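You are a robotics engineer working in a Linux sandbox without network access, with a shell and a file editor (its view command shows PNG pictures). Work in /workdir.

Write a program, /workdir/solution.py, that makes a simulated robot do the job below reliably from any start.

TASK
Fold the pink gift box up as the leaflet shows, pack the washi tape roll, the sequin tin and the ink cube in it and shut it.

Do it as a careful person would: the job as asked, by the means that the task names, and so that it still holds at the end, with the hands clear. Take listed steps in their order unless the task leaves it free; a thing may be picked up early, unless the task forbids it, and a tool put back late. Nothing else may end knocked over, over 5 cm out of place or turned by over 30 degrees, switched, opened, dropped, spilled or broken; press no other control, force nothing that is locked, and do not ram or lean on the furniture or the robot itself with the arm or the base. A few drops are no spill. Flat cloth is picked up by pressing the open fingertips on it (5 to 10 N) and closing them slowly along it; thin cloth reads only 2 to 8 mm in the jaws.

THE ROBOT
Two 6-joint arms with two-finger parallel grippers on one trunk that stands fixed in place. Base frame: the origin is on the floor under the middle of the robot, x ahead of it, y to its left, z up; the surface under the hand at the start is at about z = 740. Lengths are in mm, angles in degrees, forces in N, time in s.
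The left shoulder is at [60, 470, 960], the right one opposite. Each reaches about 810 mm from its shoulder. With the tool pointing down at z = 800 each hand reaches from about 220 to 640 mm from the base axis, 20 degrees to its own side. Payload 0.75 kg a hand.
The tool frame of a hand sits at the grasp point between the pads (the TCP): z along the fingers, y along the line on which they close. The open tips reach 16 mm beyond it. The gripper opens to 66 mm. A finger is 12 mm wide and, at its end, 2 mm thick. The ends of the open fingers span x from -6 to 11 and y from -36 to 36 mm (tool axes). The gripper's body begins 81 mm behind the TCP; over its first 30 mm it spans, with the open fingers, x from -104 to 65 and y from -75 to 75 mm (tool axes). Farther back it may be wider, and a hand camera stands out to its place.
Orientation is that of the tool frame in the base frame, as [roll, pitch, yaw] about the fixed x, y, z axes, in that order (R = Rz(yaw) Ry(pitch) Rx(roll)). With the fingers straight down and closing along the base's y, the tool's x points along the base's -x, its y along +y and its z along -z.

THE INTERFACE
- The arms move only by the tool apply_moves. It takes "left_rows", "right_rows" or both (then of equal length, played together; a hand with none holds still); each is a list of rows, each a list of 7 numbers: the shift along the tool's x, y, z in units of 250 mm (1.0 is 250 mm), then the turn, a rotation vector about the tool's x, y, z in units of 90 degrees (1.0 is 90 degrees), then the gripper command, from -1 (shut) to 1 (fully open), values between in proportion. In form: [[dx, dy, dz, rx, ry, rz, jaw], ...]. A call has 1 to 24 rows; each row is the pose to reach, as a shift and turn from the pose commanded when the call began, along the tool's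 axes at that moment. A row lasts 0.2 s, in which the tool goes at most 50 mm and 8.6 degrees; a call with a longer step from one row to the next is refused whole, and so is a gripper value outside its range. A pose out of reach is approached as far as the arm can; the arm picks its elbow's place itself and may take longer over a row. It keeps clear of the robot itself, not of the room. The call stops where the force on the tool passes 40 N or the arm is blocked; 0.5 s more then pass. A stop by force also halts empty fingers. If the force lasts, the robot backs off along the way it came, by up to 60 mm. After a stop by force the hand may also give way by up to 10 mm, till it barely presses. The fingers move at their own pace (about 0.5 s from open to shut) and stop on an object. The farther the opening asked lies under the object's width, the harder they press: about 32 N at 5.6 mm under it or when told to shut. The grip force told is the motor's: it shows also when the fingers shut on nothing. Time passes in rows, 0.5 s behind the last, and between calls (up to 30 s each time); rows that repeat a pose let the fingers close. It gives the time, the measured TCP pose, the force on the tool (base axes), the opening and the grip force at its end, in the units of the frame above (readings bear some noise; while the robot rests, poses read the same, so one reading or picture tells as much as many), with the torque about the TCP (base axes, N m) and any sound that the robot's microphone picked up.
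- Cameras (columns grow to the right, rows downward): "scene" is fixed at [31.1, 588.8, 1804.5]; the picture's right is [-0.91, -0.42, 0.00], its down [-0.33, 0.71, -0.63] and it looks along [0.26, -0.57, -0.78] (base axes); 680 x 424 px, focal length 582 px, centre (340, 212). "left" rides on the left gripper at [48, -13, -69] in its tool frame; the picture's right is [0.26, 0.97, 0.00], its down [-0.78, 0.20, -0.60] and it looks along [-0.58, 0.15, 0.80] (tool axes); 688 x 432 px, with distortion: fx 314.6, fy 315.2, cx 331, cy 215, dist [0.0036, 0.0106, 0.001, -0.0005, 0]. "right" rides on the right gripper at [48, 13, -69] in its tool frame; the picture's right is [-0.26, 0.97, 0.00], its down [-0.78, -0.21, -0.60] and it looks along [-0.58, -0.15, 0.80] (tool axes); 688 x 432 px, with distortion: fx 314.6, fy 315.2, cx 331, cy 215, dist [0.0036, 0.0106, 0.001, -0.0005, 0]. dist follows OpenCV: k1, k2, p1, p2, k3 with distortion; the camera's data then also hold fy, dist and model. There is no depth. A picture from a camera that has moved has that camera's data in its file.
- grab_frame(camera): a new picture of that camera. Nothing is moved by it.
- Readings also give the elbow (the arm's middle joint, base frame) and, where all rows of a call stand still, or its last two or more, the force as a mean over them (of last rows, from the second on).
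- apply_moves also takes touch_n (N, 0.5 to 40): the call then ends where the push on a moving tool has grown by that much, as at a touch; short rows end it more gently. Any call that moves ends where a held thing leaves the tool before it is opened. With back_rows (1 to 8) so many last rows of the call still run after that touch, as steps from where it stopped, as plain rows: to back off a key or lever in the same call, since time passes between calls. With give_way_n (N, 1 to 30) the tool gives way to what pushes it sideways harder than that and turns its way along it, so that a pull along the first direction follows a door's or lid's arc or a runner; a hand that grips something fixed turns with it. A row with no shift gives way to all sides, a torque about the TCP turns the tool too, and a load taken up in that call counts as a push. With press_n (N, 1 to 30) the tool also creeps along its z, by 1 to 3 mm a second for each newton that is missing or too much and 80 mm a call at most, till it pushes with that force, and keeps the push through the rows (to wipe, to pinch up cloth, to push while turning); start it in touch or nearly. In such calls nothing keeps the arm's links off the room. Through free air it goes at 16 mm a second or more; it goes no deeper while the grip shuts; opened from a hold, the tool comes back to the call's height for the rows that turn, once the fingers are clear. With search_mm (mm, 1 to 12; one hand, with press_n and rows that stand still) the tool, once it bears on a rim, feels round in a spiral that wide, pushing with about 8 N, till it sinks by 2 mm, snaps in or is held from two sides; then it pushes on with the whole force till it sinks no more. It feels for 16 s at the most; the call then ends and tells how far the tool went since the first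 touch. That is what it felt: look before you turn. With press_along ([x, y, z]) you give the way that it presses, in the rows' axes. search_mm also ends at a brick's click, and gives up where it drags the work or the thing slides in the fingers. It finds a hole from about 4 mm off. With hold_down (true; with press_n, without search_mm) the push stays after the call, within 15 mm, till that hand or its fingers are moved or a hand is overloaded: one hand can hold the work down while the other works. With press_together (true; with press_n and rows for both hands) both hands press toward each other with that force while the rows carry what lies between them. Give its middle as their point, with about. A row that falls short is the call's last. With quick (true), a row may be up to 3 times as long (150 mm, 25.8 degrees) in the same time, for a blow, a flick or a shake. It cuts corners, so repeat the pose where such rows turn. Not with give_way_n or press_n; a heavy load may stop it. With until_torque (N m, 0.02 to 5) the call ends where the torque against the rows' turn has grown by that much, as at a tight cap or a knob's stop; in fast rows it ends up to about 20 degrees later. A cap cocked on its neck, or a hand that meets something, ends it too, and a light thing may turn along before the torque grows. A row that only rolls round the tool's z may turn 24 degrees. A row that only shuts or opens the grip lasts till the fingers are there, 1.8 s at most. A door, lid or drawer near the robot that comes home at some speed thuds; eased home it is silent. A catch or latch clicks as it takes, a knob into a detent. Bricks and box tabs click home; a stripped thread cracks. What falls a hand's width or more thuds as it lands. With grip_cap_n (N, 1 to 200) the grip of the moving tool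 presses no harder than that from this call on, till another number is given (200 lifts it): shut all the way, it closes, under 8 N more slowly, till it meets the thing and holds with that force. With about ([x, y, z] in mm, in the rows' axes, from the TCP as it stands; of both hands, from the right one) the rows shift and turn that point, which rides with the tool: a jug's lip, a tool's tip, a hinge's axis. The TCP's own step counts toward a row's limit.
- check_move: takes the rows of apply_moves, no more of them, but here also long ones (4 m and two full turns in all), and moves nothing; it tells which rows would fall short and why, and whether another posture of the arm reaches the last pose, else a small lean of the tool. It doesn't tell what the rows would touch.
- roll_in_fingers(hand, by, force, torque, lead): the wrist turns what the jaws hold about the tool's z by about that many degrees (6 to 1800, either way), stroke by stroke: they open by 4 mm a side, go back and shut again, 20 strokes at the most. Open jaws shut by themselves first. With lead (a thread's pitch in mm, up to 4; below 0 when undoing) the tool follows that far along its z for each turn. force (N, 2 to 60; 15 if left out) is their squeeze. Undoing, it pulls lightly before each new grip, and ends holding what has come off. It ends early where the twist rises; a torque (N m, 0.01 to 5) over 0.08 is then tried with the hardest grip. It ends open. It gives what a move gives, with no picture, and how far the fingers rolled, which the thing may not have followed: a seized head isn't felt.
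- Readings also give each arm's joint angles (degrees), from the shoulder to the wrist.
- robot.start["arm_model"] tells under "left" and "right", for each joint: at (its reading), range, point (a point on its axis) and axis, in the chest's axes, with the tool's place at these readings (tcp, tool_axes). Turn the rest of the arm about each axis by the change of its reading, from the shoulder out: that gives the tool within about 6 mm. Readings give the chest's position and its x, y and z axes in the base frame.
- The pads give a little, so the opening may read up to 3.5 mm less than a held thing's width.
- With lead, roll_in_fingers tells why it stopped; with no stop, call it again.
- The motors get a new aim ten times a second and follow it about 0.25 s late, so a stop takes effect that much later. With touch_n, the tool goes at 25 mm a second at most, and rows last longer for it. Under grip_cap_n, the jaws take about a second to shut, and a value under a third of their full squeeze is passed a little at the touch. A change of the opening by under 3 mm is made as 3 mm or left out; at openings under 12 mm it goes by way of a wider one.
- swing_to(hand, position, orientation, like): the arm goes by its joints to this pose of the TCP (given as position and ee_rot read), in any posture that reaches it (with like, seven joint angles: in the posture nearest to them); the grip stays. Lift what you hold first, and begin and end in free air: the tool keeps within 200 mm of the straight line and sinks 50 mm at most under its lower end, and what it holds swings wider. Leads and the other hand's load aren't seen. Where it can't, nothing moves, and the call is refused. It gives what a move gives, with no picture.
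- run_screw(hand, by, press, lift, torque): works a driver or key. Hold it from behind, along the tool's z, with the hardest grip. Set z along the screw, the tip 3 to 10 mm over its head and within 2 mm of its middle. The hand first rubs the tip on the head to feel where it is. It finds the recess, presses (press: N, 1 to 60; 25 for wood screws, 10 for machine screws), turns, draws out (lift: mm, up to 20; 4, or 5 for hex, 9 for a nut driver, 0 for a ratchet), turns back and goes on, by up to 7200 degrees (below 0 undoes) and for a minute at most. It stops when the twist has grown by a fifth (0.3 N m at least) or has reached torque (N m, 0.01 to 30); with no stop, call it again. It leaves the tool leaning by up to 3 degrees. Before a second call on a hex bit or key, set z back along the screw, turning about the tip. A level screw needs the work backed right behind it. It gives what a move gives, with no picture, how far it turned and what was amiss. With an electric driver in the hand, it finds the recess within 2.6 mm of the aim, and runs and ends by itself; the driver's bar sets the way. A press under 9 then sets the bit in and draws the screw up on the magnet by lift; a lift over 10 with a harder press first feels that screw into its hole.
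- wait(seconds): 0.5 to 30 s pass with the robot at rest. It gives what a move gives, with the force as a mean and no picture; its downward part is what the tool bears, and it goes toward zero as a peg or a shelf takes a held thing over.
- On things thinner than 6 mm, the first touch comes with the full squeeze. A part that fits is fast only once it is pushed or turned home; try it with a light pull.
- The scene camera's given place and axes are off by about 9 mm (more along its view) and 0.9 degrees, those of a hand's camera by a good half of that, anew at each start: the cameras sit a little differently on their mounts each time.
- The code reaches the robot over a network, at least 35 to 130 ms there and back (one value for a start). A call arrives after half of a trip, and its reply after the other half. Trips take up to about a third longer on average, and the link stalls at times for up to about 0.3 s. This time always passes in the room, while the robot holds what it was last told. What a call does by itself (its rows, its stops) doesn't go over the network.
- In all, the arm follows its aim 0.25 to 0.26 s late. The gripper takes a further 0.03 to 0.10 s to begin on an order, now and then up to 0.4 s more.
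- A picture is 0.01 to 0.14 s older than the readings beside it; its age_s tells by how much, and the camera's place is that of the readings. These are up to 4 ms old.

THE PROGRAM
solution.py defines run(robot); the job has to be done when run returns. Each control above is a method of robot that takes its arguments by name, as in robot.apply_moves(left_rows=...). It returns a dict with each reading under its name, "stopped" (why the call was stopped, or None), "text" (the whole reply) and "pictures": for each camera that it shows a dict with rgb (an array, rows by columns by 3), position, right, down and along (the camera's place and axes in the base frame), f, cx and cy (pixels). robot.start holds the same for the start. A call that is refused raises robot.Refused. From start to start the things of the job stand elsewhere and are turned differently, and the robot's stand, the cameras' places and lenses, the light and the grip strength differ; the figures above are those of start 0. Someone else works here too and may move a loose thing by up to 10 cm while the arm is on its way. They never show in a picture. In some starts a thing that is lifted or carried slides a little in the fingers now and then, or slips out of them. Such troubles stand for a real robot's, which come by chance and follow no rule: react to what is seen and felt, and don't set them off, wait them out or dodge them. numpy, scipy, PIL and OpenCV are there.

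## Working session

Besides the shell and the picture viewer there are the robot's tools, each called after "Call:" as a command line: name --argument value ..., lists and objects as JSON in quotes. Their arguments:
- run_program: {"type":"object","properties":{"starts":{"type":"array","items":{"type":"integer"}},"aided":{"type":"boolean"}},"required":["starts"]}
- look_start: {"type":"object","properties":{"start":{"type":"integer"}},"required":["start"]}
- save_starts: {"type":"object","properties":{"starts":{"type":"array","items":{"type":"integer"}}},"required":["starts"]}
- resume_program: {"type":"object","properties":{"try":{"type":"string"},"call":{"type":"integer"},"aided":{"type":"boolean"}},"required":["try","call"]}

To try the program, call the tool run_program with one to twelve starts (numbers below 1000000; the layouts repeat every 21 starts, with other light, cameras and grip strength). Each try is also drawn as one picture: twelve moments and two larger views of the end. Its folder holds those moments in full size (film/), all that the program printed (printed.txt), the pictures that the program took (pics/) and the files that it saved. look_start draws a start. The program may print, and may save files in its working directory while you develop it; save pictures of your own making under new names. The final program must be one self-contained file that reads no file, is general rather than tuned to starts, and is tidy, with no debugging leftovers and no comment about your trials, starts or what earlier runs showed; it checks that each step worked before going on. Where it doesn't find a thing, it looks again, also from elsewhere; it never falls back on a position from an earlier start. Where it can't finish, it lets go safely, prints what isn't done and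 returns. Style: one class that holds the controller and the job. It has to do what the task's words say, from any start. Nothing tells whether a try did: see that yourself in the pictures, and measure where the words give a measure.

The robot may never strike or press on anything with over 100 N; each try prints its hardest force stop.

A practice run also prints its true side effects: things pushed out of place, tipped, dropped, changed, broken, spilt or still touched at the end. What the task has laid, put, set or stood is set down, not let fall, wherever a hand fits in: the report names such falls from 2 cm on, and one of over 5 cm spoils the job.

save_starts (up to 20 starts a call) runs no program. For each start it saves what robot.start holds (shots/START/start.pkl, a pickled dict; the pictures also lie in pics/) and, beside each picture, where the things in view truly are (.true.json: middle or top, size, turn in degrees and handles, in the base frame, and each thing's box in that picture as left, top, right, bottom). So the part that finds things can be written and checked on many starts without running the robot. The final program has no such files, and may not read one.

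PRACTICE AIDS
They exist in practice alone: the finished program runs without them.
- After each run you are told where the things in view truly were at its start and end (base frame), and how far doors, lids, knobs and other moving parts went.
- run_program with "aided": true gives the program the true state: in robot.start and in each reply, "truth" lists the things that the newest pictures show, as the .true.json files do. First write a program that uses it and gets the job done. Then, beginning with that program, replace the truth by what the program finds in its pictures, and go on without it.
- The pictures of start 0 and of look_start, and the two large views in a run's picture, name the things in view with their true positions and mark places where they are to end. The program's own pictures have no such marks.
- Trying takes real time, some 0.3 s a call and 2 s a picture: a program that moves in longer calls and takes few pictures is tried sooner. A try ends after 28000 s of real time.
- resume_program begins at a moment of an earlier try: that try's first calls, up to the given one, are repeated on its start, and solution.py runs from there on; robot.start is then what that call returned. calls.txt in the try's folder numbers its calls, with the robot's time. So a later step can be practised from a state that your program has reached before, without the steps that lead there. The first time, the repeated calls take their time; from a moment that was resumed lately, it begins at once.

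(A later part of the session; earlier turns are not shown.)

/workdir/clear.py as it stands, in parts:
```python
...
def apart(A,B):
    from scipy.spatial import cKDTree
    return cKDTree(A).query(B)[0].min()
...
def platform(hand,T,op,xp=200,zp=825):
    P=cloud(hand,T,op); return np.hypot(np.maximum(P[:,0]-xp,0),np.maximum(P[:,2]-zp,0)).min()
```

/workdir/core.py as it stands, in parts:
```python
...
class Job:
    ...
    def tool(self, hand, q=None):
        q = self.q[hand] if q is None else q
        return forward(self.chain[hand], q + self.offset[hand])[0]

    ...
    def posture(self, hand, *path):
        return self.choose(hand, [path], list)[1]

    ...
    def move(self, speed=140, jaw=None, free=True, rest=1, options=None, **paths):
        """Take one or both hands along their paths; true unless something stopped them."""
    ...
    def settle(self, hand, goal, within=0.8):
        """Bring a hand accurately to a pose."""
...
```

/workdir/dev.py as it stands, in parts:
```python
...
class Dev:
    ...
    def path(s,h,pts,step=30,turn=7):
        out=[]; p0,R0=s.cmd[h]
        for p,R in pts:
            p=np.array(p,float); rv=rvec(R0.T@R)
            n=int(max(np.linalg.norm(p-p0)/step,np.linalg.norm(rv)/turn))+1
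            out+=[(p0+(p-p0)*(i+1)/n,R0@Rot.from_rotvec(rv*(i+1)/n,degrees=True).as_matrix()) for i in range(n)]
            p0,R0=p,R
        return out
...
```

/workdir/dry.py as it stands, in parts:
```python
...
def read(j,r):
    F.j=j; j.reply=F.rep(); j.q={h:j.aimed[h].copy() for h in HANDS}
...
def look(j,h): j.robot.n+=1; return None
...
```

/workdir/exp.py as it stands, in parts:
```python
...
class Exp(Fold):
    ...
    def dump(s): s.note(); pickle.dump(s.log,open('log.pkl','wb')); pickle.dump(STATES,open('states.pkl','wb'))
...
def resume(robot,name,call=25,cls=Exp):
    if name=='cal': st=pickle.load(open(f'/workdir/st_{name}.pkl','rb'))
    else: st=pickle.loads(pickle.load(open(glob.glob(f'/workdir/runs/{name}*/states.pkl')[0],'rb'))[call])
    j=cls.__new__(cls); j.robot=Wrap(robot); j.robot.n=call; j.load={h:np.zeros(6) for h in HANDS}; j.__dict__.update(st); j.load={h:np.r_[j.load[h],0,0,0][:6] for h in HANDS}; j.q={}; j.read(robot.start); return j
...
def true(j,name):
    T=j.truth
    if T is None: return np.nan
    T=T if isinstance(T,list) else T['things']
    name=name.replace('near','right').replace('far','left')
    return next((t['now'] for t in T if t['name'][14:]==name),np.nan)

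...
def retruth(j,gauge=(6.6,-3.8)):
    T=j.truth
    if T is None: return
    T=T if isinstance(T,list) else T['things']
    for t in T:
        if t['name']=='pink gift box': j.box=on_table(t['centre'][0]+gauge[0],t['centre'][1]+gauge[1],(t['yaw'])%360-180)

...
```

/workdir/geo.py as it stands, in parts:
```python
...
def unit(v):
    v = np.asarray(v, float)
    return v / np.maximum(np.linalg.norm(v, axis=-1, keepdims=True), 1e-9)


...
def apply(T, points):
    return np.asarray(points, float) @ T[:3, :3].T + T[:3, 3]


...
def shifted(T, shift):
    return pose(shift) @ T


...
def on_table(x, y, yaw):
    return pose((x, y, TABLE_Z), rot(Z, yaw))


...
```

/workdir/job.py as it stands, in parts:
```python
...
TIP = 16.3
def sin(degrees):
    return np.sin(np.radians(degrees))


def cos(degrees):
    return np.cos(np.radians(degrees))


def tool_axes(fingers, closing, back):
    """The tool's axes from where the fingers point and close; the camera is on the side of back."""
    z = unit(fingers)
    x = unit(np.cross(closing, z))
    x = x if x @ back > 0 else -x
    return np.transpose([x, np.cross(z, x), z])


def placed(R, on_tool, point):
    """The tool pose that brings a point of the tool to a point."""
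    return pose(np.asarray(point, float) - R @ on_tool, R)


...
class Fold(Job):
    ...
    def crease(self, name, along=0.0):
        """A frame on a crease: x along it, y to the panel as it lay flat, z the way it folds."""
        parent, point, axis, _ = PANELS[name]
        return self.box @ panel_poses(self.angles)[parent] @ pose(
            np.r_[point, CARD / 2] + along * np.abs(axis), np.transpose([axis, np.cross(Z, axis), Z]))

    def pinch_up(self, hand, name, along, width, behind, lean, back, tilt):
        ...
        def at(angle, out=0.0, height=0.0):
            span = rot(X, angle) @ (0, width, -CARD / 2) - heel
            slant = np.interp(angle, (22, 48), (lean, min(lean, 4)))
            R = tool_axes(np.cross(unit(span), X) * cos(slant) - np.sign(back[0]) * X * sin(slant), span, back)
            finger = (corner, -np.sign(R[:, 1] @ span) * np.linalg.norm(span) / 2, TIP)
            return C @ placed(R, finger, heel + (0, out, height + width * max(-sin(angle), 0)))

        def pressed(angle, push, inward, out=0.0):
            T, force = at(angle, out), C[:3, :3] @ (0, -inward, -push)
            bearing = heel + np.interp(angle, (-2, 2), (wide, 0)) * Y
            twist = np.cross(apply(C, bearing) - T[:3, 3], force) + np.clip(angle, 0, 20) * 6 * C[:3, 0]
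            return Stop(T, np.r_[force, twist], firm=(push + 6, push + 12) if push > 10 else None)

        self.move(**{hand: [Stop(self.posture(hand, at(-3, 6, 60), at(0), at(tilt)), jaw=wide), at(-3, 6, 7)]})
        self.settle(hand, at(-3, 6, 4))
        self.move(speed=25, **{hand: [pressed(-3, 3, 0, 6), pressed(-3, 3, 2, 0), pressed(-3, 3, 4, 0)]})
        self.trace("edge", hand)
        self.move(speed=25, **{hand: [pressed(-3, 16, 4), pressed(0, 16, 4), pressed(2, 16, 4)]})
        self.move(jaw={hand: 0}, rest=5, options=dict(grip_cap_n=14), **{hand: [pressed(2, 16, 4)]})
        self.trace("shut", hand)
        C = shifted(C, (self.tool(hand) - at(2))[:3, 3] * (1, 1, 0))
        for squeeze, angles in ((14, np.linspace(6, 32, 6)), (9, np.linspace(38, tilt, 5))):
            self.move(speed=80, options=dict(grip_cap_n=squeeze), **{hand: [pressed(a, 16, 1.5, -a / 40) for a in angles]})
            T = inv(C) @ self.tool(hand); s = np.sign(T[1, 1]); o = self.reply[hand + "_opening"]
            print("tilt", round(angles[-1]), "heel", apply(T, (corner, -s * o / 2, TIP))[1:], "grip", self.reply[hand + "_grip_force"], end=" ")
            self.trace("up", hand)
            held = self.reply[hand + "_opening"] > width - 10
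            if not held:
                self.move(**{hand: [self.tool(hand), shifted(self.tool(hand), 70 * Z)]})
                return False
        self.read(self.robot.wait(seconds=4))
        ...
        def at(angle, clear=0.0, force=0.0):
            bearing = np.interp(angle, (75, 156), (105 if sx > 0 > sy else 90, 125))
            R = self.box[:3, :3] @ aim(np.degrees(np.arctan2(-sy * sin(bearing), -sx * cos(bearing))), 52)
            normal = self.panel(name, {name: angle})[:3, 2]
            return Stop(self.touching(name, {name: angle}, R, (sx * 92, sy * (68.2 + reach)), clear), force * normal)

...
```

```bash
cd /workdir && cat geo.py
```

```text
import cv2
import numpy as np
from scipy.ndimage import map_coordinates
from scipy.optimize import least_squares
from scipy.spatial.transform import Rotation

HANDS = ("left", "right")
X, Y, Z = np.eye(3)
TABLE_Z = 740.0

# ---------------------------------------------------------------- poses


def unit(v):
    v = np.asarray(v, float)
    return v / np.maximum(np.linalg.norm(v, axis=-1, keepdims=True), 1e-9)


def rot(axis, degrees=None):
    """Rotation about an axis, or by a rotation vector in degrees."""
    v = np.asarray(axis, float) * (1.0 if degrees is None else degrees)
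    return cv2.Rodrigues(np.radians(v))[0]


def rotvec(R):
    return Rotation.from_matrix(R).as_rotvec(degrees=True)


def pose(p=(0, 0, 0), R=np.eye(3)):
    T = np.eye(4)
    T[:3, :3], T[:3, 3] = R, p
    return T


def inv(T):
    return pose(-T[:3, :3].T @ T[:3, 3], T[:3, :3].T)


def apply(T, points):
    return np.asarray(points, float) @ T[:3, :3].T + T[:3, 3]


def turn_about(point, axis, degrees):
    R = rot(axis, degrees)
    return pose(point - R @ point, R)


def shifted(T, shift):
    return pose(shift) @ T


def blend(A, B, u):
    R = A[:3, :3] @ rot(rotvec(A[:3, :3].T @ B[:3, :3]) * u)
    return pose(A[:3, 3] + (B[:3, 3] - A[:3, 3]) * u, R)


def gap(A, B):
    """Distance and angle between two poses."""
    return (np.linalg.norm(A[:3, 3] - B[:3, 3]),
            np.linalg.norm(rotvec(A[:3, :3].T @ B[:3, :3])))


def on_table(x, y, yaw):
    return pose((x, y, TABLE_Z), rot(Z, yaw))


def aim(heading, lean, roll=0.0):
    """Fingers down, leaned towards a heading; at roll 0 the camera trails."""
    return rot(Z, heading) @ rot(Y, -lean) @ np.diag([-1.0, 1, -1]) @ rot(Z, roll)


# ---------------------------------------------------------------- arms

JOINTS = [0, 1, 3, 4, 5, 6]


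def arm_chain(start, hand):
    model = start["arm_model"][hand]
    chest = pose(start["chest position"], np.array(start["chest axes"]).T)
    tool = Rotation.from_matrix(np.array(model["tool_axes"]).T).as_matrix()
    limits = np.array(model["range"])[JOINTS] + [3, -3]
    limits[2, 0] = 19.0
    return dict(at=np.array(model["at"])[JOINTS], limits=limits,
                points=apply(chest, np.array(model["point"])[JOINTS]),
                axes=unit(np.array(model["axis"])[JOINTS] @ chest[:3, :3].T),
                tool=chest @ pose(model["tcp"], tool))


def forward(chain, q):
    """The tool's pose and its Jacobian (mm and rad, per rad) at joint angles q."""
    T, points, axes = np.eye(4), [], []
    for point, axis, angle in zip(chain["points"], chain["axes"], q - chain["at"]):
        points.append(apply(T, point))
        axes.append(T[:3, :3] @ axis)
        T = T @ turn_about(point, axis, angle)
    T = T @ chain["tool"]
    return T, np.vstack([np.cross(axes, T[:3, 3] - points).T, np.transpose(axes)])


def inverse(chain, goal, q):
    """Joint angles near q for a tool pose, and by how much they miss it."""
    weight = np.array([1, 1, 1, 200, 200, 200.0])
    for _ in range(60):
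        T, J = forward(chain, q)
        error = np.r_[goal[:3, 3] - T[:3, 3],
                      np.radians(rotvec(goal[:3, :3] @ T[:3, :3].T))] * weight
        if np.linalg.norm(error) < 0.02:
            break
        J = J * weight[:, None]
        step = np.degrees(np.linalg.solve(J.T @ J + 9 * np.eye(6), J.T @ error))
        q = np.clip(q + step * min(1, 15 / np.abs(step).max()), *chain["limits"].T)
    return q, np.linalg.norm(error)


# ---------------------------------------------------------------- the box
# Box frame: origin on the table under the middle of the floor, y towards the
# front wall, x towards the far side wall.

CARD = 3.0


def both_halves(half):
    return half + [(-x, y) for x, y in half[::-1]]


def box_panels():
    """name: (parent, point on the crease, crease axis, flat outline)."""
    panels = {
        "floor": (None, None, None, both_halves([(81.5, -71.5), (81.5, 71.5)])),
        "front": ("floor", (0, 71.5), X, both_halves([(81.5, 71.5), (81.5, 116.8)])),
        "rim": ("front", (0, 116.8), X, both_halves([(79, 116.8), (79, 123.3)])),
        "inner": ("rim", (0, 123.3), X, both_halves(
            [(79, 123.3), (76.7, 166.3), (64, 166.3), (62, 168.8), (28, 168.8), (26, 166.3)])),
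        "back": ("floor", (0, -71.5), -X, both_halves([(81.5, -116.6), (81.5, -71.5)])),
        "lid": ("back", (0, -116.6), -X, both_halves([(77.8, -249.8), (77.8, -116.6)])),
        "flap": ("lid", (0, -249.8), -X, both_halves([(60, -285), (72, -249.8)])),
    }
    for side, s in (("far", 1), ("near", -1)):
        for name, parent, point, axis, outline in (
            ("side", "floor", (81.5, 0), -s * Y,
             [(81.5, -68.2), (126.6, -68.2), (126.6, 68.2), (81.5, 68.2)]),
            ("front ear", side + " side", (0, 68.2), X,
             [(84.5, 68.2), (124.6, 68.2), (124.6, 106.8), (115.6, 126.8), (84.5, 126.8)]),
            ("back ear", side + " side", (0, -68.2), -X,
             [(84.5, -120), (114.5, -120), (124.6, -101), (124.6, -68.2), (84.5, -68.2)]),
            ("wing", "lid", (77.1, 0), -s * Y,
             [(77.1, -241), (114, -227), (114, -163), (108, -148), (99, -135), (87, -125),
              (77.1, -122)]),
        ):
            panels[side + " " + name] = (parent, (s * point[0], point[1]), axis,
                                         [(s * x, y) for x, y in outline][::s])
    return panels


PANELS = box_panels()
FLAT = dict.fromkeys(list(PANELS)[1:], 0.0)


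def panel_poses(angles):
    """For each panel, the map from the flat blank into the folded box frame."""
    poses = {"floor": np.eye(4)}
    for name, (parent, point, axis, _) in PANELS.items():
        if parent:
            poses[name] = poses[parent] @ turn_about(np.r_[point, CARD / 2], axis, angles[name])
    return poses


def within(outline, points, margin=0.0):
    """Which 2-d points lie in an anticlockwise convex outline, grown by a margin."""
    a = np.asarray(outline, float)
    d = unit(np.roll(a, -1, 0) - a)
    out = np.c_[d[:, 1], -d[:, 0]]
    return (points @ out.T - (a * out).sum(1) <= margin).all(-1)


HULLS = {name: cv2.convexHull(np.float32(p[3]))[:, 0].astype(float) for name, p in PANELS.items()}


def outline_samples(step=3.0):
    """Per panel: points on its rim, the rim's direction, and which lie on a crease."""
    samples = {}
    for name, (_, _, _, outline) in PANELS.items():
        kin = [n for n, p in PANELS.items() if p[0] == name or n == PANELS[name][0]]
        points, along = [], []
        for a, b in zip(np.array(outline, float), np.roll(outline, -1, 0)):
            length = np.linalg.norm(b - a)
            for u in np.arange(2.5, length - 2, step):
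                points.append(a + (b - a) * u / length)
                along.append((b - a) / length)
        points, along = np.array(points), np.array(along)
        beyond = points + np.c_[along[:, 1], -along[:, 0]]
        crease = np.any([within(HULLS[n], beyond) for n in kin], 0)
        samples[name] = (np.c_[points, np.full(len(points), CARD / 2)],
                         np.c_[along, np.zeros(len(points))], crease)
    return samples


RIMS = outline_samples()


def first_hit(poses, eye, targets, skip=None):
    """Where the rays from an eye first meet card; 1 is at the target, inf nowhere."""
    nearest = np.full(len(targets), np.inf)
    for name, T in poses.items():
        if name == skip:
            continue
        back = inv(T)
        origin = apply(back, eye)
        rays = apply(back, targets) - origin
        rise = np.where(np.abs(rays[:, 2]) < 1e-6, 1e-6, rays[:, 2])
        for height in (0.0, CARD):
            u = (height - origin[2]) / rise
            hit = (u > 0) & within(HULLS[name], origin[:2] + u[:, None] * rays[:, :2])
            nearest = np.where(hit, np.minimum(nearest, u), nearest)
    return nearest


# ---------------------------------------------------------------- pictures

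MOUNT = {
    "left": pose((47.7, -12.5, -70.2), np.transpose(
        [(.2556, .9668, .0005), (-.7757, .2056, -.5967), (-.5770, .1521, .8025)])),
    "right": pose((47.7, 12.7, -69.0), np.transpose(
        [(-.2571, .9664, 0), (-.7757, -.2063, -.5964), (-.5764, -.1533, .8027)])),
}


def project(lens, local):
    depth = np.maximum(local[..., 2], 1e-3)
    x, y = np.clip(local[..., 0] / depth, -4, 4), np.clip(local[..., 1] / depth, -4, 4)
    k1, k2, p1, p2, _ = lens.get("dist", np.zeros(5))
    r = x * x + y * y
    grow = 1 + k1 * r + k2 * r * r
    u = x * grow + 2 * p1 * x * y + p2 * (r + 2 * x * x)
    v = y * grow + 2 * p2 * x * y + p1 * (r + 2 * y * y)
    return np.stack([lens["f"] * u + lens["cx"], lens.get("fy", lens["f"]) * v + lens["cy"]], -1)


def sample(image, pixels):
    return map_coordinates(image, [pixels[..., 1], pixels[..., 0]], order=1, cval=np.nan)


def analyse(picture):
    """A picture with its brightness (1 is the table) and its pinkness (1 is the card)."""
    rgb = cv2.GaussianBlur(picture["rgb"].astype(np.float32), (0, 0), 0.7)
    logs = np.log(rgb + 12)
    level = rgb.mean(2)
    magenta = logs[..., 0] + logs[..., 2] - 2 * logs[..., 1]
    white = np.percentile(level, 92)
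    light = rgb.max(2) / white
    view = dict(picture, light=light, grey=logs.mean(2), logs=logs)
    view["pink"] = (magenta - min(np.percentile(magenta[light > 0.6], 15), 0.05)) / 0.4
    return view


def step_edges(image, pixels, normals, reach):
    """Along each normal: where the image falls most steeply, and by how much."""
    s = np.arange(-reach - 1.5, reach + 1.6, 0.5)
    profile = sample(image, pixels[:, None] + normals[:, None] * s[None, :, None])
    fall = np.nan_to_num(profile[:, :-6] - profile[:, 6:])
    near = 1 - 0.25 * (s[3:-3] / reach) ** 2
    k = np.clip((fall * near).argmax(1), 1, fall.shape[1] - 2)
    a, b, c = (fall[np.arange(len(k)), k + i] for i in (-1, 0, 1))
    offset = s[k + 3] + 0.25 * np.clip((a - c) / np.minimum(a - 2 * b + c, -1e-9), -2, 2)
    return pixels + normals * offset[:, None], b


def image_normals(lens, local, along, outward):
    pixels = project(lens, local)
    tangent = unit(project(lens, local + 0.2 * along) - pixels)
    normals = np.c_[tangent[:, 1], -tangent[:, 0]]
    side = ((project(lens, local + 0.2 * outward) - pixels) * normals).sum(1)
    return pixels, normals * np.where(side < 0, -1, 1)[:, None]


def card_edges(view, camera, angles, reach, names=PANELS):
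    """Match the card's outline, seen from a camera pose in the box frame.

    Gives (panel, flat points, pixels, normals) for each panel with matches.
    """
    poses, to_camera, matches = panel_poses(angles), inv(camera), []
    for name in names:
        points, along, crease = RIMS[name]
        eye = apply(inv(poses[name]), camera[:3, 3])
        out = np.cross(along, Z)
        rays = points - eye
        side = unit(np.cross(along, rays))
        side *= np.where((side * out).sum(1) < 0, -1, 1)[:, None]
        points = points + np.where(crease[:, None], side, Z * np.sign(side[:, 2:])) * CARD / 2
        placed = apply(poses[name], points)
        spread = (reach + 2) * np.linalg.norm(rays, axis=1, keepdims=True) / view["f"]
        clear = np.ones(len(points), bool)
        for away in (0.8, spread):
            clear &= np.isinf(first_hit(poses, camera[:3, 3], apply(poses[name], points + side * away)))
        T = to_camera @ poses[name]
        local = apply(to_camera, placed)
        clear &= local[:, 2] > 25
        if not clear.any():
            continue
        pixels, normals = image_normals(view, local[clear], along[clear] @ T[:3, :3].T,
                                        side[clear] @ T[:3, :3].T)
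        found, fall = step_edges(view["pink"], pixels, normals, reach)
        inner, outer = found - 3 * normals, found + 3 * normals
        good = ((fall > 0.25) & (sample(view["pink"], inner) > 0.5)
                & (sample(view["pink"], outer) < 0.5)
                & (sample(view["light"], inner) > 0.4) & (sample(view["light"], outer) > 0.4))
        if good.any():
            matches.append((name, points[clear][good], found[good], normals[good]))
    return matches


def edge_errors(view, camera, poses, matches):
    to_camera = inv(camera)
    errors = [((project(view, apply(to_camera @ poses[name], points)) - found) * normals).sum(1)
              for name, points, found, normals in matches]
    return np.concatenate(errors + [[]])


def softened(errors, scale):
    """Errors reshaped so that least squares on them ignores outliers."""
    return np.sign(errors) * np.sqrt(np.log1p((errors / scale) ** 2))


def finger_outline(opening):
    """Points, directions and outward normals of the fingers' outline near the tips."""
    points, along, outward = [], [], []
    for s in (-1, 1):
        y = s * (opening / 2 + 0.3)
        for u in np.arange(2.0, 24, 2):
            points += [(-2 - 0.19 * u, y, 16.3 - u), (8.1 + 0.21 * u, y + s * (1.3 + 0.43 * u), 16.3 - u)]
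            along += [(-0.19, 0, -1), (0.21, s * 0.43, -1)]
            outward += [-X, X]
        for x in np.linspace(0, 6, 8):
            points.append((x, y, 16.3))
            along.append(X)
            outward.append(Z)
    return np.array(points), np.array(along), np.array(outward)


def nudged(T, change):
    """A pose shifted and turned in place by a 6-vector (mm, degrees)."""
    return pose(T[:3, 3] + change[:3], rot(change[3:6]) @ T[:3, :3])


def table_view(view, camera, layer, height, cell, corner=(150, -480), size=(600, 880)):
    """A layer of a picture mapped onto a level grid (rows x, columns y); NaN if unseen."""
    x, y = (c + np.arange(0, n, cell) for c, n in zip(corner, size))
    grid = np.stack(np.broadcast_arrays(x[:, None], y[None], TABLE_Z + height), -1)
    local = apply(inv(camera), grid)
    return np.where(local[..., 2] > 25, sample(layer, project(view, local)), np.nan), x, y


def find_blank(views):
    """Rough place (x, y, yaw) of the flat blank in (view, camera) pairs, and the match."""
    cell, votes = 4.0, 0.0
    for view, camera in views:
        layer = np.where(view["light"] > 0.4, np.where(view["pink"] > 0.5, 1.0, -1.0), 0.0)
        grid, xs, ys = table_view(view, camera, layer, CARD, cell)
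        votes = votes + np.nan_to_num(grid)
    votes = np.float32(np.clip(votes, -1, 1))
    half, best = 85, (-np.inf, None)
    for yaw in np.arange(-60, 60.1, 1.5):
        shape = np.zeros((2 * half + 1, 2 * half + 1), np.float32)
        for hull in HULLS.values():
            corners = (hull @ rot(Z, yaw)[:2, :2].T)[:, ::-1] / cell + half
            cv2.fillConvexPoly(shape, np.int32(corners * 16), 1.0, shift=4)
        kernel = 2 * shape - cv2.dilate(shape, np.ones((13, 13)))
        score = cv2.filter2D(votes, -1, kernel, borderType=cv2.BORDER_CONSTANT) / np.abs(kernel).sum()
        i, j = np.unravel_index(score.argmax(), score.shape)
        if score[i, j] > best[0]:
            best = (score[i, j], np.array([xs[i], ys[j], yaw]))
    return best[1], best[0]


def finger_at(R, point, side=0.0):
    """The tool pose that puts a fingertip, so far off the tool's middle, at a point."""
    return pose(np.asarray(point, float) - R @ (3, side, 16.3), R)
```

```bash
cd /workdir && cat exp.py dry.py clear.py solution.py sheet.py
```

```text
from job import *
import pickle,time,glob
np.set_printoptions(precision=1,suppress=True,linewidth=200)
class Exp(Fold):
    log=[]
    def rel(s,h): return inv(s.box)@s.tool(h)
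    def tip(s,h,f=0):
        return apply(s.rel(h),(3,f*s.reply[h+'_opening']/2,16.3))
    def say(s,h,tag="",f=0):
        r=s.reply; C=s.tool(h,s.order[h]); 
        print(f"{tag} t{r['clock']} {h[0]} tip",s.tip(h,f),'cmd-meas',s.box[:3,:3].T@(C[:3,3]-s.tool(h)[:3,3]),'dq',np.round(s.order[h]-s.q[h],2).tolist(),'F',s.box[:3,:3].T@r[h+'_contact_force'],'op',r[h+'_opening'],r['stopped'] or '',[l for l in r['text'].split('\n') if not l.startswith(('left_','right_','chest','clock','left joints','right joints'))] or '')
    def force(s,h):
        J=forward(s.chain[h],s.q[h])[1]; t=np.radians(s.order[h]-s.q[h]-s.lead[h]*.92)*STIFFNESS*1000
        return s.box[:3,:3].T@np.linalg.lstsq(J[:3,:3].T,t[:3],rcond=None)[0]
    def brief(s,h,tag='',f=0): print(tag,h[0],'tip',s.tip(h,f),'Fest',s.force(h),s.reply['stopped'] or '',end=' ')
    def look(s,h):
        v=Job.look(s,h); s.log.append(dict(view={k:x for k,x in v.items() if k not in('pink','light','grey','logs')},cam=s.camera(v),box=s.box,angles=dict(s.angles),tools={k:s.tool(k) for k in HANDS},jaw={k:s.reply[k+'_opening'] for k in HANDS},truth=s.truth)); return v
    def dump(s): s.note(); pickle.dump(s.log,open('log.pkl','wb')); pickle.dump(STATES,open('states.pkl','wb'))
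    def note(s): STATES[s.robot.n]=pickle.dumps({k:v for k,v in s.__dict__.items() if k not in('robot','reply','q','trace')})
    def move(s,*a,**k):
        s.note(); r=Job.move(s,*a,**k); s.note()
        if not r: print('STOP',s.robot.n,s.reply['stopped'],[l for l in s.reply['text'].split('\n') if 'reach' in l])
        return r
    def see(s,tag='',h='left'): s.look(h); s.show(f'#{s.robot.n} {tag}')
    def state(s): return dict(offset=s.offset,mount=s.mount,box=s.box,angles=s.angles,lead=s.lead,order=s.order,aimed=s.aimed,jaw=s.jaw,chain=s.chain,load=s.load)
    def keep(s,name): pickle.dump(s.state(),open(f'/workdir/st_{name}.pkl','wb')); print('KEEP',name,'call',s.robot.n)
    def setup(s):
        t=time.time(); views,place=s.survey(); E=s.calibrate(views,place)
        print('cal',[(len(e),round(float(np.median(np.abs(e))),2)) for e in E],s.box[:3,3],rotvec(s.box[:3,:3])[2].round(1),s.offset,[ (s.mount[h]-MOUNT[h])[:3,3] for h in HANDS],round(time.time()-t))
    @property
    def truth(s): return s.robot.truth
    def show(s,tag=''):
        T=s.truth
        if T is None: return
        T=T if isinstance(T,list) else T['things']
        print(tag,'TRUTH',[(t['centre'],t['yaw']-180 if t['yaw']>0 else t['yaw']+180,t['tilt']) for t in T if t['name']=='pink gift box'],{t['name'][14:]:t['now'] for t in T if 'now' in t and abs(t['now'])>1.5})
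class Wrap:
    def __init__(s,r): s.r=r; s.start=r.start; s.Refused=r.Refused; s.n=0; s.truth=r.start.get('truth')
    def __getattr__(s,k):
        f=getattr(s.r,k)
        def g(**a):
            s.n+=1; o=f(**a)
            if o.get('truth') is not None: s.truth=o['truth']
            return o
        return g
def resume(robot,name,call=25,cls=Exp):
    if name=='cal': st=pickle.load(open(f'/workdir/st_{name}.pkl','rb'))
    else: st=pickle.loads(pickle.load(open(glob.glob(f'/workdir/runs/{name}*/states.pkl')[0],'rb'))[call])
    j=cls.__new__(cls); j.robot=Wrap(robot); j.robot.n=call; j.load={h:np.zeros(6) for h in HANDS}; j.__dict__.update(st); j.load={h:np.r_[j.load[h],0,0,0][:6] for h in HANDS}; j.q={}; j.read(robot.start); return j
STATES={}
def tipped(R,tip,f=0,opening=0):
    """tool pose (box frame) putting finger f's tip at tip"""
    return pose(np.array(tip,float)-R@np.array([3,f*opening/2,16.3]),R)
def along(d,flip):
    """tool axes in flat panel coords: z along d, y = flip*normal"""
    z=unit(np.r_[d,0]); y=flip*Z; return np.transpose([np.cross(y,z),y,z])
def fold(**k):
    return panel_poses({**FLAT,**{n.replace('_',' '):a for n,a in k.items()}})
def corner(R,opening=66):
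    """tool coords of the lower finger's lowest tip corner (inner face), and its height when the finger touches the table"""
    f=-np.sign(R[2,1]); x=8 if R[2,0]<0 else -2
    return np.array([x,f*opening/2,16.3]),abs(R[2,1])*1.6
def put(R,c,p): return pose(np.array(p,float)-R@c,R)
def check(j,free=(),tag=''):
    e,m=j.inspect(free); print(tag,'FIT',len(e),'med',np.median(np.abs(e)).round(2),j.box[:2,3],rotvec(j.box[:3,:3])[2].round(1),{n:round(float(j.angles[n]),1) for n in free},end=' '); j.show(f'#{j.robot.n}')
def true(j,name):
    T=j.truth
    if T is None: return np.nan
    T=T if isinstance(T,list) else T['things']
    name=name.replace('near','right').replace('far','left')
    return next((t['now'] for t in T if t['name'][14:]==name),np.nan)

def tell(j,h,tag,cam=None):
    r=j.reply; b=j.box[:3,:3].T
    print(tag,h[0],'tip',j.tip(h),'F',b@r[h+'_contact_force'],'M',np.round(b@r[h+'_wrist_torque'],2).tolist(),'op',r[h+'_opening'],r[h+'_grip_force'],end=' ')
    if cam: j.see(h=cam)
    else: print('#',j.robot.n)
def retruth(j,gauge=(6.6,-3.8)):
    T=j.truth
    if T is None: return
    T=T if isinstance(T,list) else T['things']
    for t in T:
        if t['name']=='pink gift box': j.box=on_table(t['centre'][0]+gauge[0],t['centre'][1]+gauge[1],(t['yaw'])%360-180)

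SHORT={'right side':'nS','left side':'fS','right front ear':'nFE','left front ear':'fFE','right back ear':'nBE','left back ear':'fBE','front wall':'FW','wall top':'RIM','inner wall':'IN','back wall':'BW','lid':'LID','lid flap':'FLAP','right lid wing':'nW','left lid wing':'fW'}
LAST={}
def things(j):
    T=j.truth
    return [] if T is None else T if isinstance(T,list) else T['things']
def changes(j):
    now={SHORT.get(t['name'][14:],t['name']):t['now'] for t in things(j) if 'now' in t}
    out=' '.join(f'{k}={v:.0f}' for k,v in now.items() if abs(v-LAST.get(k,0))>1.2)
    LAST.update({k:v for k,v in now.items() if abs(v-LAST.get(k,0))>1.2})
    for t in things(j):
        if t['name']=='pink gift box':
            b=(round(t['centre'][0]),round(t['centre'][1]),round(t['yaw']%360-180),t['tilt'])
            if b!=LAST.get('box'): out+=f' box{b}'; LAST['box']=b
    return out
def tell(j,h,tag,cam=None):
    r=j.reply; b=j.box[:3,:3].T; heard=[l for l in r['text'].split('\n') if 'sound' in l.lower() or 'click' in l.lower()]
    if cam: j.look(cam)
    print(f'#{j.robot.n}',tag,h[0],'tip',j.tip(h).round().astype(int).tolist(),'F',(b@r[h+'_contact_force']).round().astype(int).tolist(),'op',r[h+'_opening'],'|',changes(j),*heard)
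def settruth(j,gauge=(6.6,-3.8)):
    retruth(j,gauge)
    for n in j.angles:
        v=true(j,{'front':'front wall','rim':'wall top','inner':'inner wall','back':'back wall','flap':'lid flap'}.get(n,n).replace(' wing',' lid wing'))
        if v==v: j.angles[n]=v
"""kinematic dry run of solution.py: python dry.py [v]"""
import sys,os; sys.path.insert(0,'/workdir'); os.makedirs('/tmp/dry',exist_ok=True); os.chdir('/tmp/dry')
import exp,clear; from exp import *
import importlib.util,inspect as I
def where():
    return next((f'{f.function}:{f.lineno}' for f in I.stack()[2:] if f.filename.endswith(('job.py','solution.py'))),'')
class Fake:
    Refused=RuntimeError
    def __init__(s): s.start={'fake':1}; s.t=0; s.j=None; s.cap=200
    def rep(s):
        r=dict(stopped=None,text='',clock=s.t,pictures={})
        for h in HANDS: r.update({h+'_opening':45 if s.cap<20 and s.j.jaw[h]<12 else max(s.j.jaw[h],2),h+'_grip_force':0,h+'_contact_force':np.zeros(3),h+'_wrist_torque':np.zeros(3)})
        return r
    def apply_moves(s,**k):
        s.cap=k.get('grip_cap_n',s.cap)
        for h in HANDS:
            if h+'_rows' in k:
                R=np.vstack([np.zeros(7),k[h+'_rows']]); 
                for a,b in zip(R,R[1:]):
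                    d=np.linalg.norm(a[:3]-b[:3])*250; an=np.linalg.norm(rotvec(rot(a[3:6]*90).T@rot(b[3:6]*90)))
                    if d>50 or an>8.6: print('ROW TOO LONG',h,d,an)
                n=len(R)-1
        s.t+=.2*n+.5; return s.rep()
    def wait(s,seconds): s.t+=seconds; return s.rep()
F=Fake()
def read(j,r):
    F.j=j; j.reply=F.rep(); j.q={h:j.aimed[h].copy() for h in HANDS}
Job.read=read
plan0=Job.plan
def plan(j,h,path,speed):
    st=plan0(j,h,path,speed); o=HANDS[h=='left']; W={}; other=clear.cloud(o,j.tool(o,j.aimed[o]),j.jaw[o])
    for q,_,_,jaw in st[::2]+st[-1:]:
        T=j.tool(h,q)
        if T[2,3]<900:
            for k,v in clear.clearance(h,T,jaw,j.box,j.angles,getattr(j,'moving',())).items():
                if v<(1.5 if k[0]=='finger' else 6): W[k]=min(v,W.get(k,99))
        d=clear.apart(other,clear.cloud(h,T,jaw))
        if d<25: W['hand','hand']=min(d,W.get(('hand','hand'),99))
    Q=np.array([x[0] for x in st])
    if Q[:,2].min()<40: W['elbow','']=Q[:,2].min()
    if W: print('!',where(),h[0],clear.worst(W,5))
    return st
Job.plan=plan
choose0=Job.choose
def choose(j,h,choices,path_for,penalty=lambda c:0):
    try: return choose0(j,h,choices,path_for,penalty)
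    except Failed:
        for T in path_for(choices[0]):
            c,q=j.effort(h,[T]); print('! pose',T[:3,3],'z',T[:3,2].round(2).tolist(),'wrist d',round(np.linalg.norm(T[:3,3]-200*T[:3,2]-j.chain[h]['points'][1])),q)
        print('! limits',j.chain[h]['limits'].T.tolist()); raise
Job.choose=choose
def look(j,h): j.robot.n+=1; return None
Exp.look=look
Exp.locate=lambda j,v,free=(),**k:(np.zeros(3),None)
sp=importlib.util.spec_from_file_location('sol','/workdir/solution.py'); m=importlib.util.module_from_spec(sp); sp.loader.exec_module(m)
if len(sys.argv)<2:
    import io,contextlib
    buf=io.StringIO()
    try:
        with contextlib.redirect_stdout(buf): m.run(F)
    except Failed as e: print('FAILED',e,where()); sys.exit()
    finally: print('\n'.join(l for l in buf.getvalue().split('\n') if 'TOO' in l or l.startswith('!')))
else: m.run(F)
print('dry ok',round(F.t))
"""dev: clearance of the gripper model from card, table and the other hand"""
from geo import *
def boxpts(x,y,z,n=8):
    g=np.stack(np.meshgrid(*[np.linspace(a,b,max(2,int((b-a)/n)+1)) for a,b in (x,y,z)],indexing='ij'),-1)
    m=np.zeros(g.shape[:3],bool); m[[0,-1]]=1; m[:,[0,-1]]=1; m[:,:,[0,-1]]=1
    return g[m]
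BODY={h:dict(rail=boxpts((-25,35),(-54,54),(-125,-81)),d405=boxpts((-104,-25),(-22,22),(-135,-81)),
   cam=boxpts((35,65),(-13*s-15,-13*s+15),(-100,-66)),wrist=boxpts((-30,30),(-30,30),(-260,-125),12)) for h,s in (('left',1),('right',-1))}
def fingers(op,lo=0,hi=97):
    return np.array([(x,s*(op/2+t),16.3-u) for u in np.arange(lo,hi,3.) for x in np.linspace(-2-.19*u,8.1+.21*u,4) for t in np.linspace(.3,1.6+.43*u,3) for s in (-1,1)])
def sdist(name,T,P):
    L=apply(inv(T),P); a=HULLS[name]; d=unit(np.roll(a,-1,0)-a); out=np.c_[d[:,1],-d[:,0]]
    e=(L[:,:2]@out.T-(a*out).sum(1)).max(1); h=np.abs(L[:,2]-1.5)-1.5
    return np.hypot(np.maximum(e,0),np.maximum(h,0))
def clearance(hand,T,op,box,angles,skip=()):
    """{(part,panel):mm}"""
    poses=panel_poses(angles); out={}
    for part,P in {**BODY[hand],'finger':fingers(op,22)}.items():
        P=apply(inv(box)@T,P); out[part,'table']=P[:,2].min()
        for n,Q in poses.items():
            if n not in skip: out[part,n]=sdist(n,Q,P).min()
    return out
def cloud(hand,T,op): return apply(T,np.vstack(list(BODY[hand].values())+[fingers(op)]))
def apart(A,B):
    from scipy.spatial import cKDTree
    return cKDTree(A).query(B)[0].min()
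def worst(c,n=3): return [(k[0]+'/'+k[1],round(float(v))) for k,v in sorted(c.items(),key=lambda kv:kv[1])[:n]]
def platform(hand,T,op,xp=200,zp=825):
    P=cloud(hand,T,op); return np.hypot(np.maximum(P[:,0]-xp,0),np.maximum(P[:,2]-zp,0)).min()
import sys; sys.path.insert(0,'/workdir')
from exp import *
def run(robot):
    j=resume(robot,'037',72)
    try: go(j)
    finally: j.dump()
def go(j):
    fake=j.robot.start.get('fake')
    j.trace=lambda t,*hs:[tell(j,k,t,'scene') for k in hs]
    def peek(h):
        j.move(**{h:[Stop(j.posture(h,j.lookout(h)),jaw=66)]}); tell(j,h,'peek',h); settruth(j)
    j.box=on_table(428.6,56.2,6.3); j.angles.update({'near side':87,'near front ear':-10,'near back ear':-10})
    j.cap=10; h='left'; name='far side'
    back=j.box[:3,1]; j.moving=(name,)
    for k in range(3):
        ok=j.pinch_up(h,name,35,45,7,20,back,62); peek(h)
        if ok: break
    else: return
    j.overbend(h,name,42,45,back,152); peek(h)
    if j.angles[name]<70: return
    j.angles.update({'far front ear':-10,'far back ear':-10})
    j.withdraw('right')
    j.trace=lambda *a:0
    for hand,other,end,top in (('left','right','front',140),('right','left','back',156)):
        j.move(**{hand:[j.posture(hand,j.lookout(hand))]})
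        j.hold_floor(other,-SIGN[hand]*40,14)
        for side in ('near','far'):
            j.moving=(f'{side} {end} ear',)
            j.fold_ear(hand,f'{side} {end} ear',top); peek(hand)
            if true(j,f'{side} {end} ear')<30: return
        j.withdraw(other)
    check(j)
import sys,glob
from PIL import Image,ImageDraw
def sheet(fs,cols=2,scale=1,rot=False,out='/workdir/v/a.png',crop=None):
    ims=[]
    for f in fs:
        m=Image.open(f).convert('RGB') if isinstance(f,str) else Image.fromarray(f)
        if crop: m=m.crop(crop)
        if rot: m=m.rotate(180)
        m=m.resize((int(m.width*scale),int(m.height*scale)),Image.LANCZOS)
        if isinstance(f,str): ImageDraw.Draw(m).text((3,3),f.split('/')[-1],fill=(0,255,0))
        ims.append(m)
    w=max(m.width for m in ims);h=max(m.height for m in ims)
    W=Image.new('RGB',(w*cols,h*((len(ims)+cols-1)//cols)))
    for i,m in enumerate(ims): W.paste(m,((i%cols)*w,(i//cols)*h))
    W.save(out)
if __name__=='__main__':
    sheet(sys.argv[3:],int(sys.argv[1]),float(sys.argv[2]))
```

```bash
cd /workdir && python - <<'E'
s=open('job.py').read()
s=s.replace("bearing = heel + np.interp(angle, (-2, 2), (wide, 0)) * Y","bearing = heel + np.interp(angle, (-3, 0, 3), (wide, 0.35 * wide, 0)) * Y")
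s=s.replace("""[pressed(-3, 3, 0, 6), pressed(-3, 3, 2, 0), pressed(-3, 3, 4, 0)]""","""[pressed(-3, 3, 0, 6), pressed(-3, 3, 2, 1), pressed(-3, 3, 3, 1)]""")
s=s.replace("""[pressed(-3, 16, 4), pressed(0, 16, 4), pressed(2, 16, 4)]""","""[pressed(-3, 16, 3, 1), pressed(0, 16, 3)]""")
s=s.replace("""options=dict(grip_cap_n=14), **{hand: [pressed(2, 16, 4)]})""","""options=dict(grip_cap_n=9), **{hand: [pressed(0, 16, 3)]})""")
s=s.replace("(self.tool(hand) - at(2))","(self.tool(hand) - at(0))")
s=s.replace("""        for squeeze, angles in ((14, np.linspace(6, 32, 6)), (9, np.linspace(38, tilt, 5))):
            self.move(speed=80, options=dict(grip_cap_n=squeeze), **{hand: [pressed(a, 16, 1.5, -a / 40) for a in angles]})""","""        for angles in (np.r_[1.5, 3, 5, np.linspace(8, 32, 6)], np.linspace(38, tilt, 5)):
            self.move(speed=80, **{hand: [pressed(a, 16, 1.5, -a / 40) for a in angles]})""")
open('job.py','w').write(s)
s=open('dry.py').read()
s=s.replace("        d=clear.apart(","        d=clear.platform(h,T,jaw)\n        if d<12: W['body','']=min(d,W.get(('body',''),99))\n        d=clear.apart(")
open('dry.py','w').write(s)
E
python dry.py
```

```text
! far side slant 38 [  22.3   62.2   46.6 -135.2  -72.2  111.9]
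dry ok 163
```

Call:
resume_program --try "037_start3" --call 72 --aided true

```text
start 3: the program ran to its end; ended at 220 s after 44 calls; force stops 0; side effects: gift box lid is still touched; picture: runs/043_start3/film.png
truly, at the start (base frame, mm): pink gift box middle [416.0, 35.0, 741.0], turned 179.0 degrees; washi tape roll middle [380.0, -333.0, 750.0], turned -89.0 degrees; pink gift box inside top [416.0, 33.0, 743.0], turned 179.0 degrees; sequin tin middle [453.0, -317.0, 750.0], turned -84.0 degrees; ink cube middle [537.0, -336.0, 750.0], turned -82.0 degrees; pink gift box right side middle [312.0, 37.0, 741.0], turned to 0.0 degrees (shut 90.0, open 0.0); price board middle [409.0, -487.0, 777.0], turned -90.0 degrees; ball nut middle [329.0, -455.0, 752.0], turned -90.0 degrees; pink gift box right front ear middle [314.0, 134.0, 741.0], turned to -0.0 degrees (shut 90.0, open 0.0); pink gift box lid flap middle [411.0, -233.0, 741.0], turned to 0.0 degrees (shut 90.0, open 0.0); pink gift box front wall middle [418.0, 129.0, 741.0], turned to -0.0 degrees (shut 90.0, open 0.0); pink gift box right back ear middle [310.0, -57.0, 741.0], turned to 0.0 degrees (shut 90.0, open 0.0); header sign middle [489.0, -487.0, 779.0], turned -90.0 degrees; pink gift box wall top middle [419.0, 155.0, 741.0], turned to -0.0 degrees (shut 90.0, open 0.0); pink gift box back wall middle [414.0, -59.0, 741.0], turned to -0.0 degrees (shut 90.0, open 0.0); stand post middle [574.0, -452.0, 835.0], turned -90.0 degrees
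truly, at the end (base frame, mm): pink gift box middle [408.0, 62.0, 742.0], turned -170.0 degrees; washi tape roll middle [380.0, -333.0, 750.0], turned -89.0 degrees; pink gift box inside top [409.0, 60.0, 743.0], turned -170.0 degrees; sequin tin middle [453.0, -317.0, 750.0], turned -84.0 degrees; ink cube middle [537.0, -336.0, 750.0], turned -82.0 degrees; pink gift box lid middle [440.0, -119.0, 741.0], turned to 0.1 degrees (shut 90.0, open 0.0); pink gift box lid flap middle [455.0, -202.0, 742.0], turned to 0.3 degrees (shut 90.0, open 0.0); pink gift box back wall middle [425.0, -31.0, 741.0], turned to -0.1 degrees (shut 90.0, open 0.0); pink gift box right lid wing middle [348.0, -138.0, 742.0], turned to 0.6 degrees (shut 90.0, open 0.0); pink gift box left lid wing middle [533.0, -105.0, 742.0], turned to 0.3 degrees (shut 90.0, open 0.0); pink gift box right back ear middle [339.0, -45.0, 764.0], turned to -10.4 degrees (shut 90.0, open 0.0); pink gift box left back ear middle [527.0, -12.0, 744.0], turned to 0.1 degrees (shut 90.0, open 0.0); pink gift box right front ear middle [305.0, 142.0, 764.0], turned to -10.2 degrees (shut 90.0, open 0.0); pink gift box wall top middle [388.0, 180.0, 742.0], turned to 0.3 degrees (shut 90.0, open 0.0); pink gift box inner wall middle [383.0, 205.0, 742.0], turned to -0.0 degrees (shut 90.0, open 0.0); pink gift box front wall middle [392.0, 155.0, 742.0], turned to 0.2 degrees (shut 90.0, open 0.0)
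truly, parts that move: pink gift box right side turns from 90 (shut) to 0 (open) degrees: 0 at the start, 0 to 0 on the way, 0 at the end; pink gift box right front ear turns from 90 (shut) to 0 (open) degrees: -0 at the start, -10.3 to -0 on the way, -10.2 at the end; pink gift box lid flap turns from 90 (shut) to 0 (open) degrees: 0 at the start, 0 to 0.3 on the way, 0.3 at the end; pink gift box front wall turns from 90 (shut) to 0 (open) degrees: -0 at the start, -0 to 0.2 on the way, 0.2 at the end; pink gift box right back ear turns from 90 (shut) to 0 (open) degrees: 0 at the start, -10.5 to 0 on the way, -10.4 at the end; pink gift box wall top turns from 90 (shut) to 0 (open) degrees: -0 at the start, -0 to 0.3 on the way, 0.3 at the end; pink gift box back wall turns from 90 (shut) to 0 (open) degrees: -0 at the start, -0.1 to -0 on the way, -0.1 at the end; pink gift box lid turns from 90 (shut) to 0 (open) degrees: 0.1 at the start, 0 to 0.1 on the way, 0.1 at the end
#78 edge l tip [101, 32, 5] F [10, -6, -2] op 52.9 | nBE=-10 box(422, 60, 6, 0)
#81 shut l tip [99, 39, 3] F [7, -4, 24] op 52.1 |  box(421, 60, 7, 0)
tilt 32 heel [-10.3   1.2] grip 16.6 #83 up l tip [69, 42, 4] F [-2, -2, 20] op 0.0 |  box(418, 61, 7, 0)
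#86 peek l tip [-72, 128, 161] F [4, -5, -2] op 66.1 | nFE=-10
#93 edge l tip [100, 33, 5] F [6, -2, -1] op 51.8 |  box(417, 61, 7, 0)
#96 shut l tip [99, 38, 3] F [10, -7, 27] op 50.7 |  box(416, 61, 8, 0)
tilt 32 heel [-9.5  1.8] grip 0.1 #98 up l tip [71, 40, 4] F [-3, -1, 22] op 1.4 |  box(413, 61, 9, 0)
#101 peek l tip [-71, 125, 161] F [4, -6, -2] op 65.5 |  box(414, 61, 9, 0)
#108 edge l tip [101, 31, 4] F [9, -6, -2] op 51.8 |  box(413, 61, 9, 0)
#111 shut l tip [99, 38, 3] F [4, -2, 26] op 50.7 |  box(412, 61, 9, 0)
tilt 32 heel [-10.5   1.6] grip 0.0 #113 up l tip [72, 41, 5] F [-5, 1, 25] op 7.8 | fS=5 box(408, 62, 10, 0)
#116 peek l tip [-71, 127, 159] F [4, -5, 0] op 65.8 |
```

```bash
cd /workdir && cat > solution.py <<'E'
import sys; sys.path.insert(0,'/workdir')
from exp import *
def run(robot):
    j=resume(robot,'037',72)
    try: go(j)
    finally: j.dump()
def test(self,hand,name,along,width,behind,lean,back,cap=9,push=16,share=.35,inward=1.5,a0=0,steps=((1.5,3),(5,7),(9,11),(13,15))):
    C = self.crease(name, along)
    back = C[:3, :3].T @ back
    heel, wide = np.array([0, -behind, CARD / 2]), width + behind
    corner = 8 if lean else 3
    def at(angle, out=0.0, height=0.0):
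        span = rot(X, angle) @ (0, width, -CARD / 2) - heel
        R = tool_axes(np.cross(unit(span), X) * cos(lean) - np.sign(back[0]) * X * sin(lean), span, back)
        finger = (corner, -np.sign(R[:, 1] @ span) * np.linalg.norm(span) / 2, TIP)
        return C @ placed(R, finger, heel + (0, out, height + width * max(-sin(angle), 0)))
    def pressed(angle, push, inward, out=0.0):
        T, force = at(angle, out), C[:3, :3] @ (0, -inward, -push)
        bearing = heel + np.interp(angle, (-3, 0, 3), (wide, share * wide, 0)) * Y
        twist = np.cross(apply(C, bearing) - T[:3, 3], force) + np.clip(angle, 0, 20) * 6 * C[:3, 0]
        return Stop(T, np.r_[force, twist], firm=(push + 6, push + 12) if push > 10 else None)
    def rep(tag):
        self.look(hand); retruth(self); T=inv(self.crease(name,along))@self.tool(hand); s=np.sign(T[1,1]); o=self.reply[hand+'_opening']
        A,B=apply(T,(corner,-s*o/2,TIP)),apply(T,(corner,s*o/2,TIP))
        print(f"{tag}:{true(self,name):.1f}/{np.degrees(np.arctan2(B[2]+1.5,B[1])):.1f} o{o:.1f} g{self.reply[hand+'_grip_force']:.0f} A{A[2]-1.5:.1f} F{self.reply[hand+'_contact_force'][2]:.0f}",end=' | ')
        return o
    self.move(**{hand: [Stop(self.posture(hand, at(-3, 6, 30), at(0), at(40)), jaw=wide), at(-3, 6, 7)]})
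    self.settle(hand, at(-3, 6, 4))
    self.move(speed=25, **{hand: [pressed(-3, 3, 0, 6), pressed(-3, 3, 2, 1), pressed(-3, 3, 3, 1)]})
    self.move(speed=25, **{hand: [pressed(-3, push, 3, 1), pressed(a0, push, 3)]})
    rep('pre')
    self.move(jaw={hand: 0}, rest=5, options=dict(grip_cap_n=cap), **{hand: [pressed(a0, push, 3)]})
    rep('shut')
    C = shifted(C, (self.tool(hand) - at(a0))[:3, 3] * (1, 1, 0))
    for angles in steps:
        self.move(speed=80, **{hand: [pressed(a, push, inward, -a / 40) for a in angles]})
        if rep(angles[-1])<width-10: break
    print()
    self.move(**{hand: [pressed(5,8,0),Stop(at(3,0,3),jaw=wide+8), at(0,0,30)]})
def go(j):
    j.box=on_table(428.6,56.2,6.3); j.angles.update({'near side':87,'near front ear':-10,'near back ear':-10})
    h='left'; name='far side'; j.moving=(name,)
    for k in (dict(lean=20),dict(lean=0),dict(lean=20,cap=5),dict(lean=8,cap=6),dict(lean=0,cap=14)):
        print(k); test(j,h,name,35,45,7,back=j.box[:3,1],**k)
E
python dry.py
```

```text
FAILED the left hand cannot reach [533. 100. 789.] 
! pose [532.5  99.9 788.9] z [-0.1, -0.01, -0.99] wrist d 616 None
! pose [525.9  99.1 757.8] z [-0.06, -0.01, -1.0] wrist d 604 None
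! pose [511.7  97.6 770. ] z [0.52, 0.06, -0.85] wrist d 518 [ 47.6  49.9  74.  -38.8  45.4 -10.8]
! limits [[-172.0, -101.0, 19.0, -172.0, -102.0, -172.0], [172.0, 67.0, 175.0, 172.0, 123.0, 172.0]]
```

```bash
cd /workdir && sed -i 's/for k in (dict(lean=20).*/for k in (dict(lean=20),dict(lean=12),dict(lean=20,cap=5),dict(lean=12,cap=6,push=12),dict(lean=12,cap=14)):/' solution.py && python dry.py
```

```text
! test:27 l [('elbow/', 39)]
! test:28 l [('elbow/', 39)]
! test:29 l [('elbow/', 39)]
! test:27 l [('elbow/', 39)]
! test:28 l [('elbow/', 39)]
! test:29 l [('elbow/', 39)]
! test:27 l [('elbow/', 39)]
! test:28 l [('elbow/', 39)]
! test:29 l [('elbow/', 39)]
dry ok 92
```

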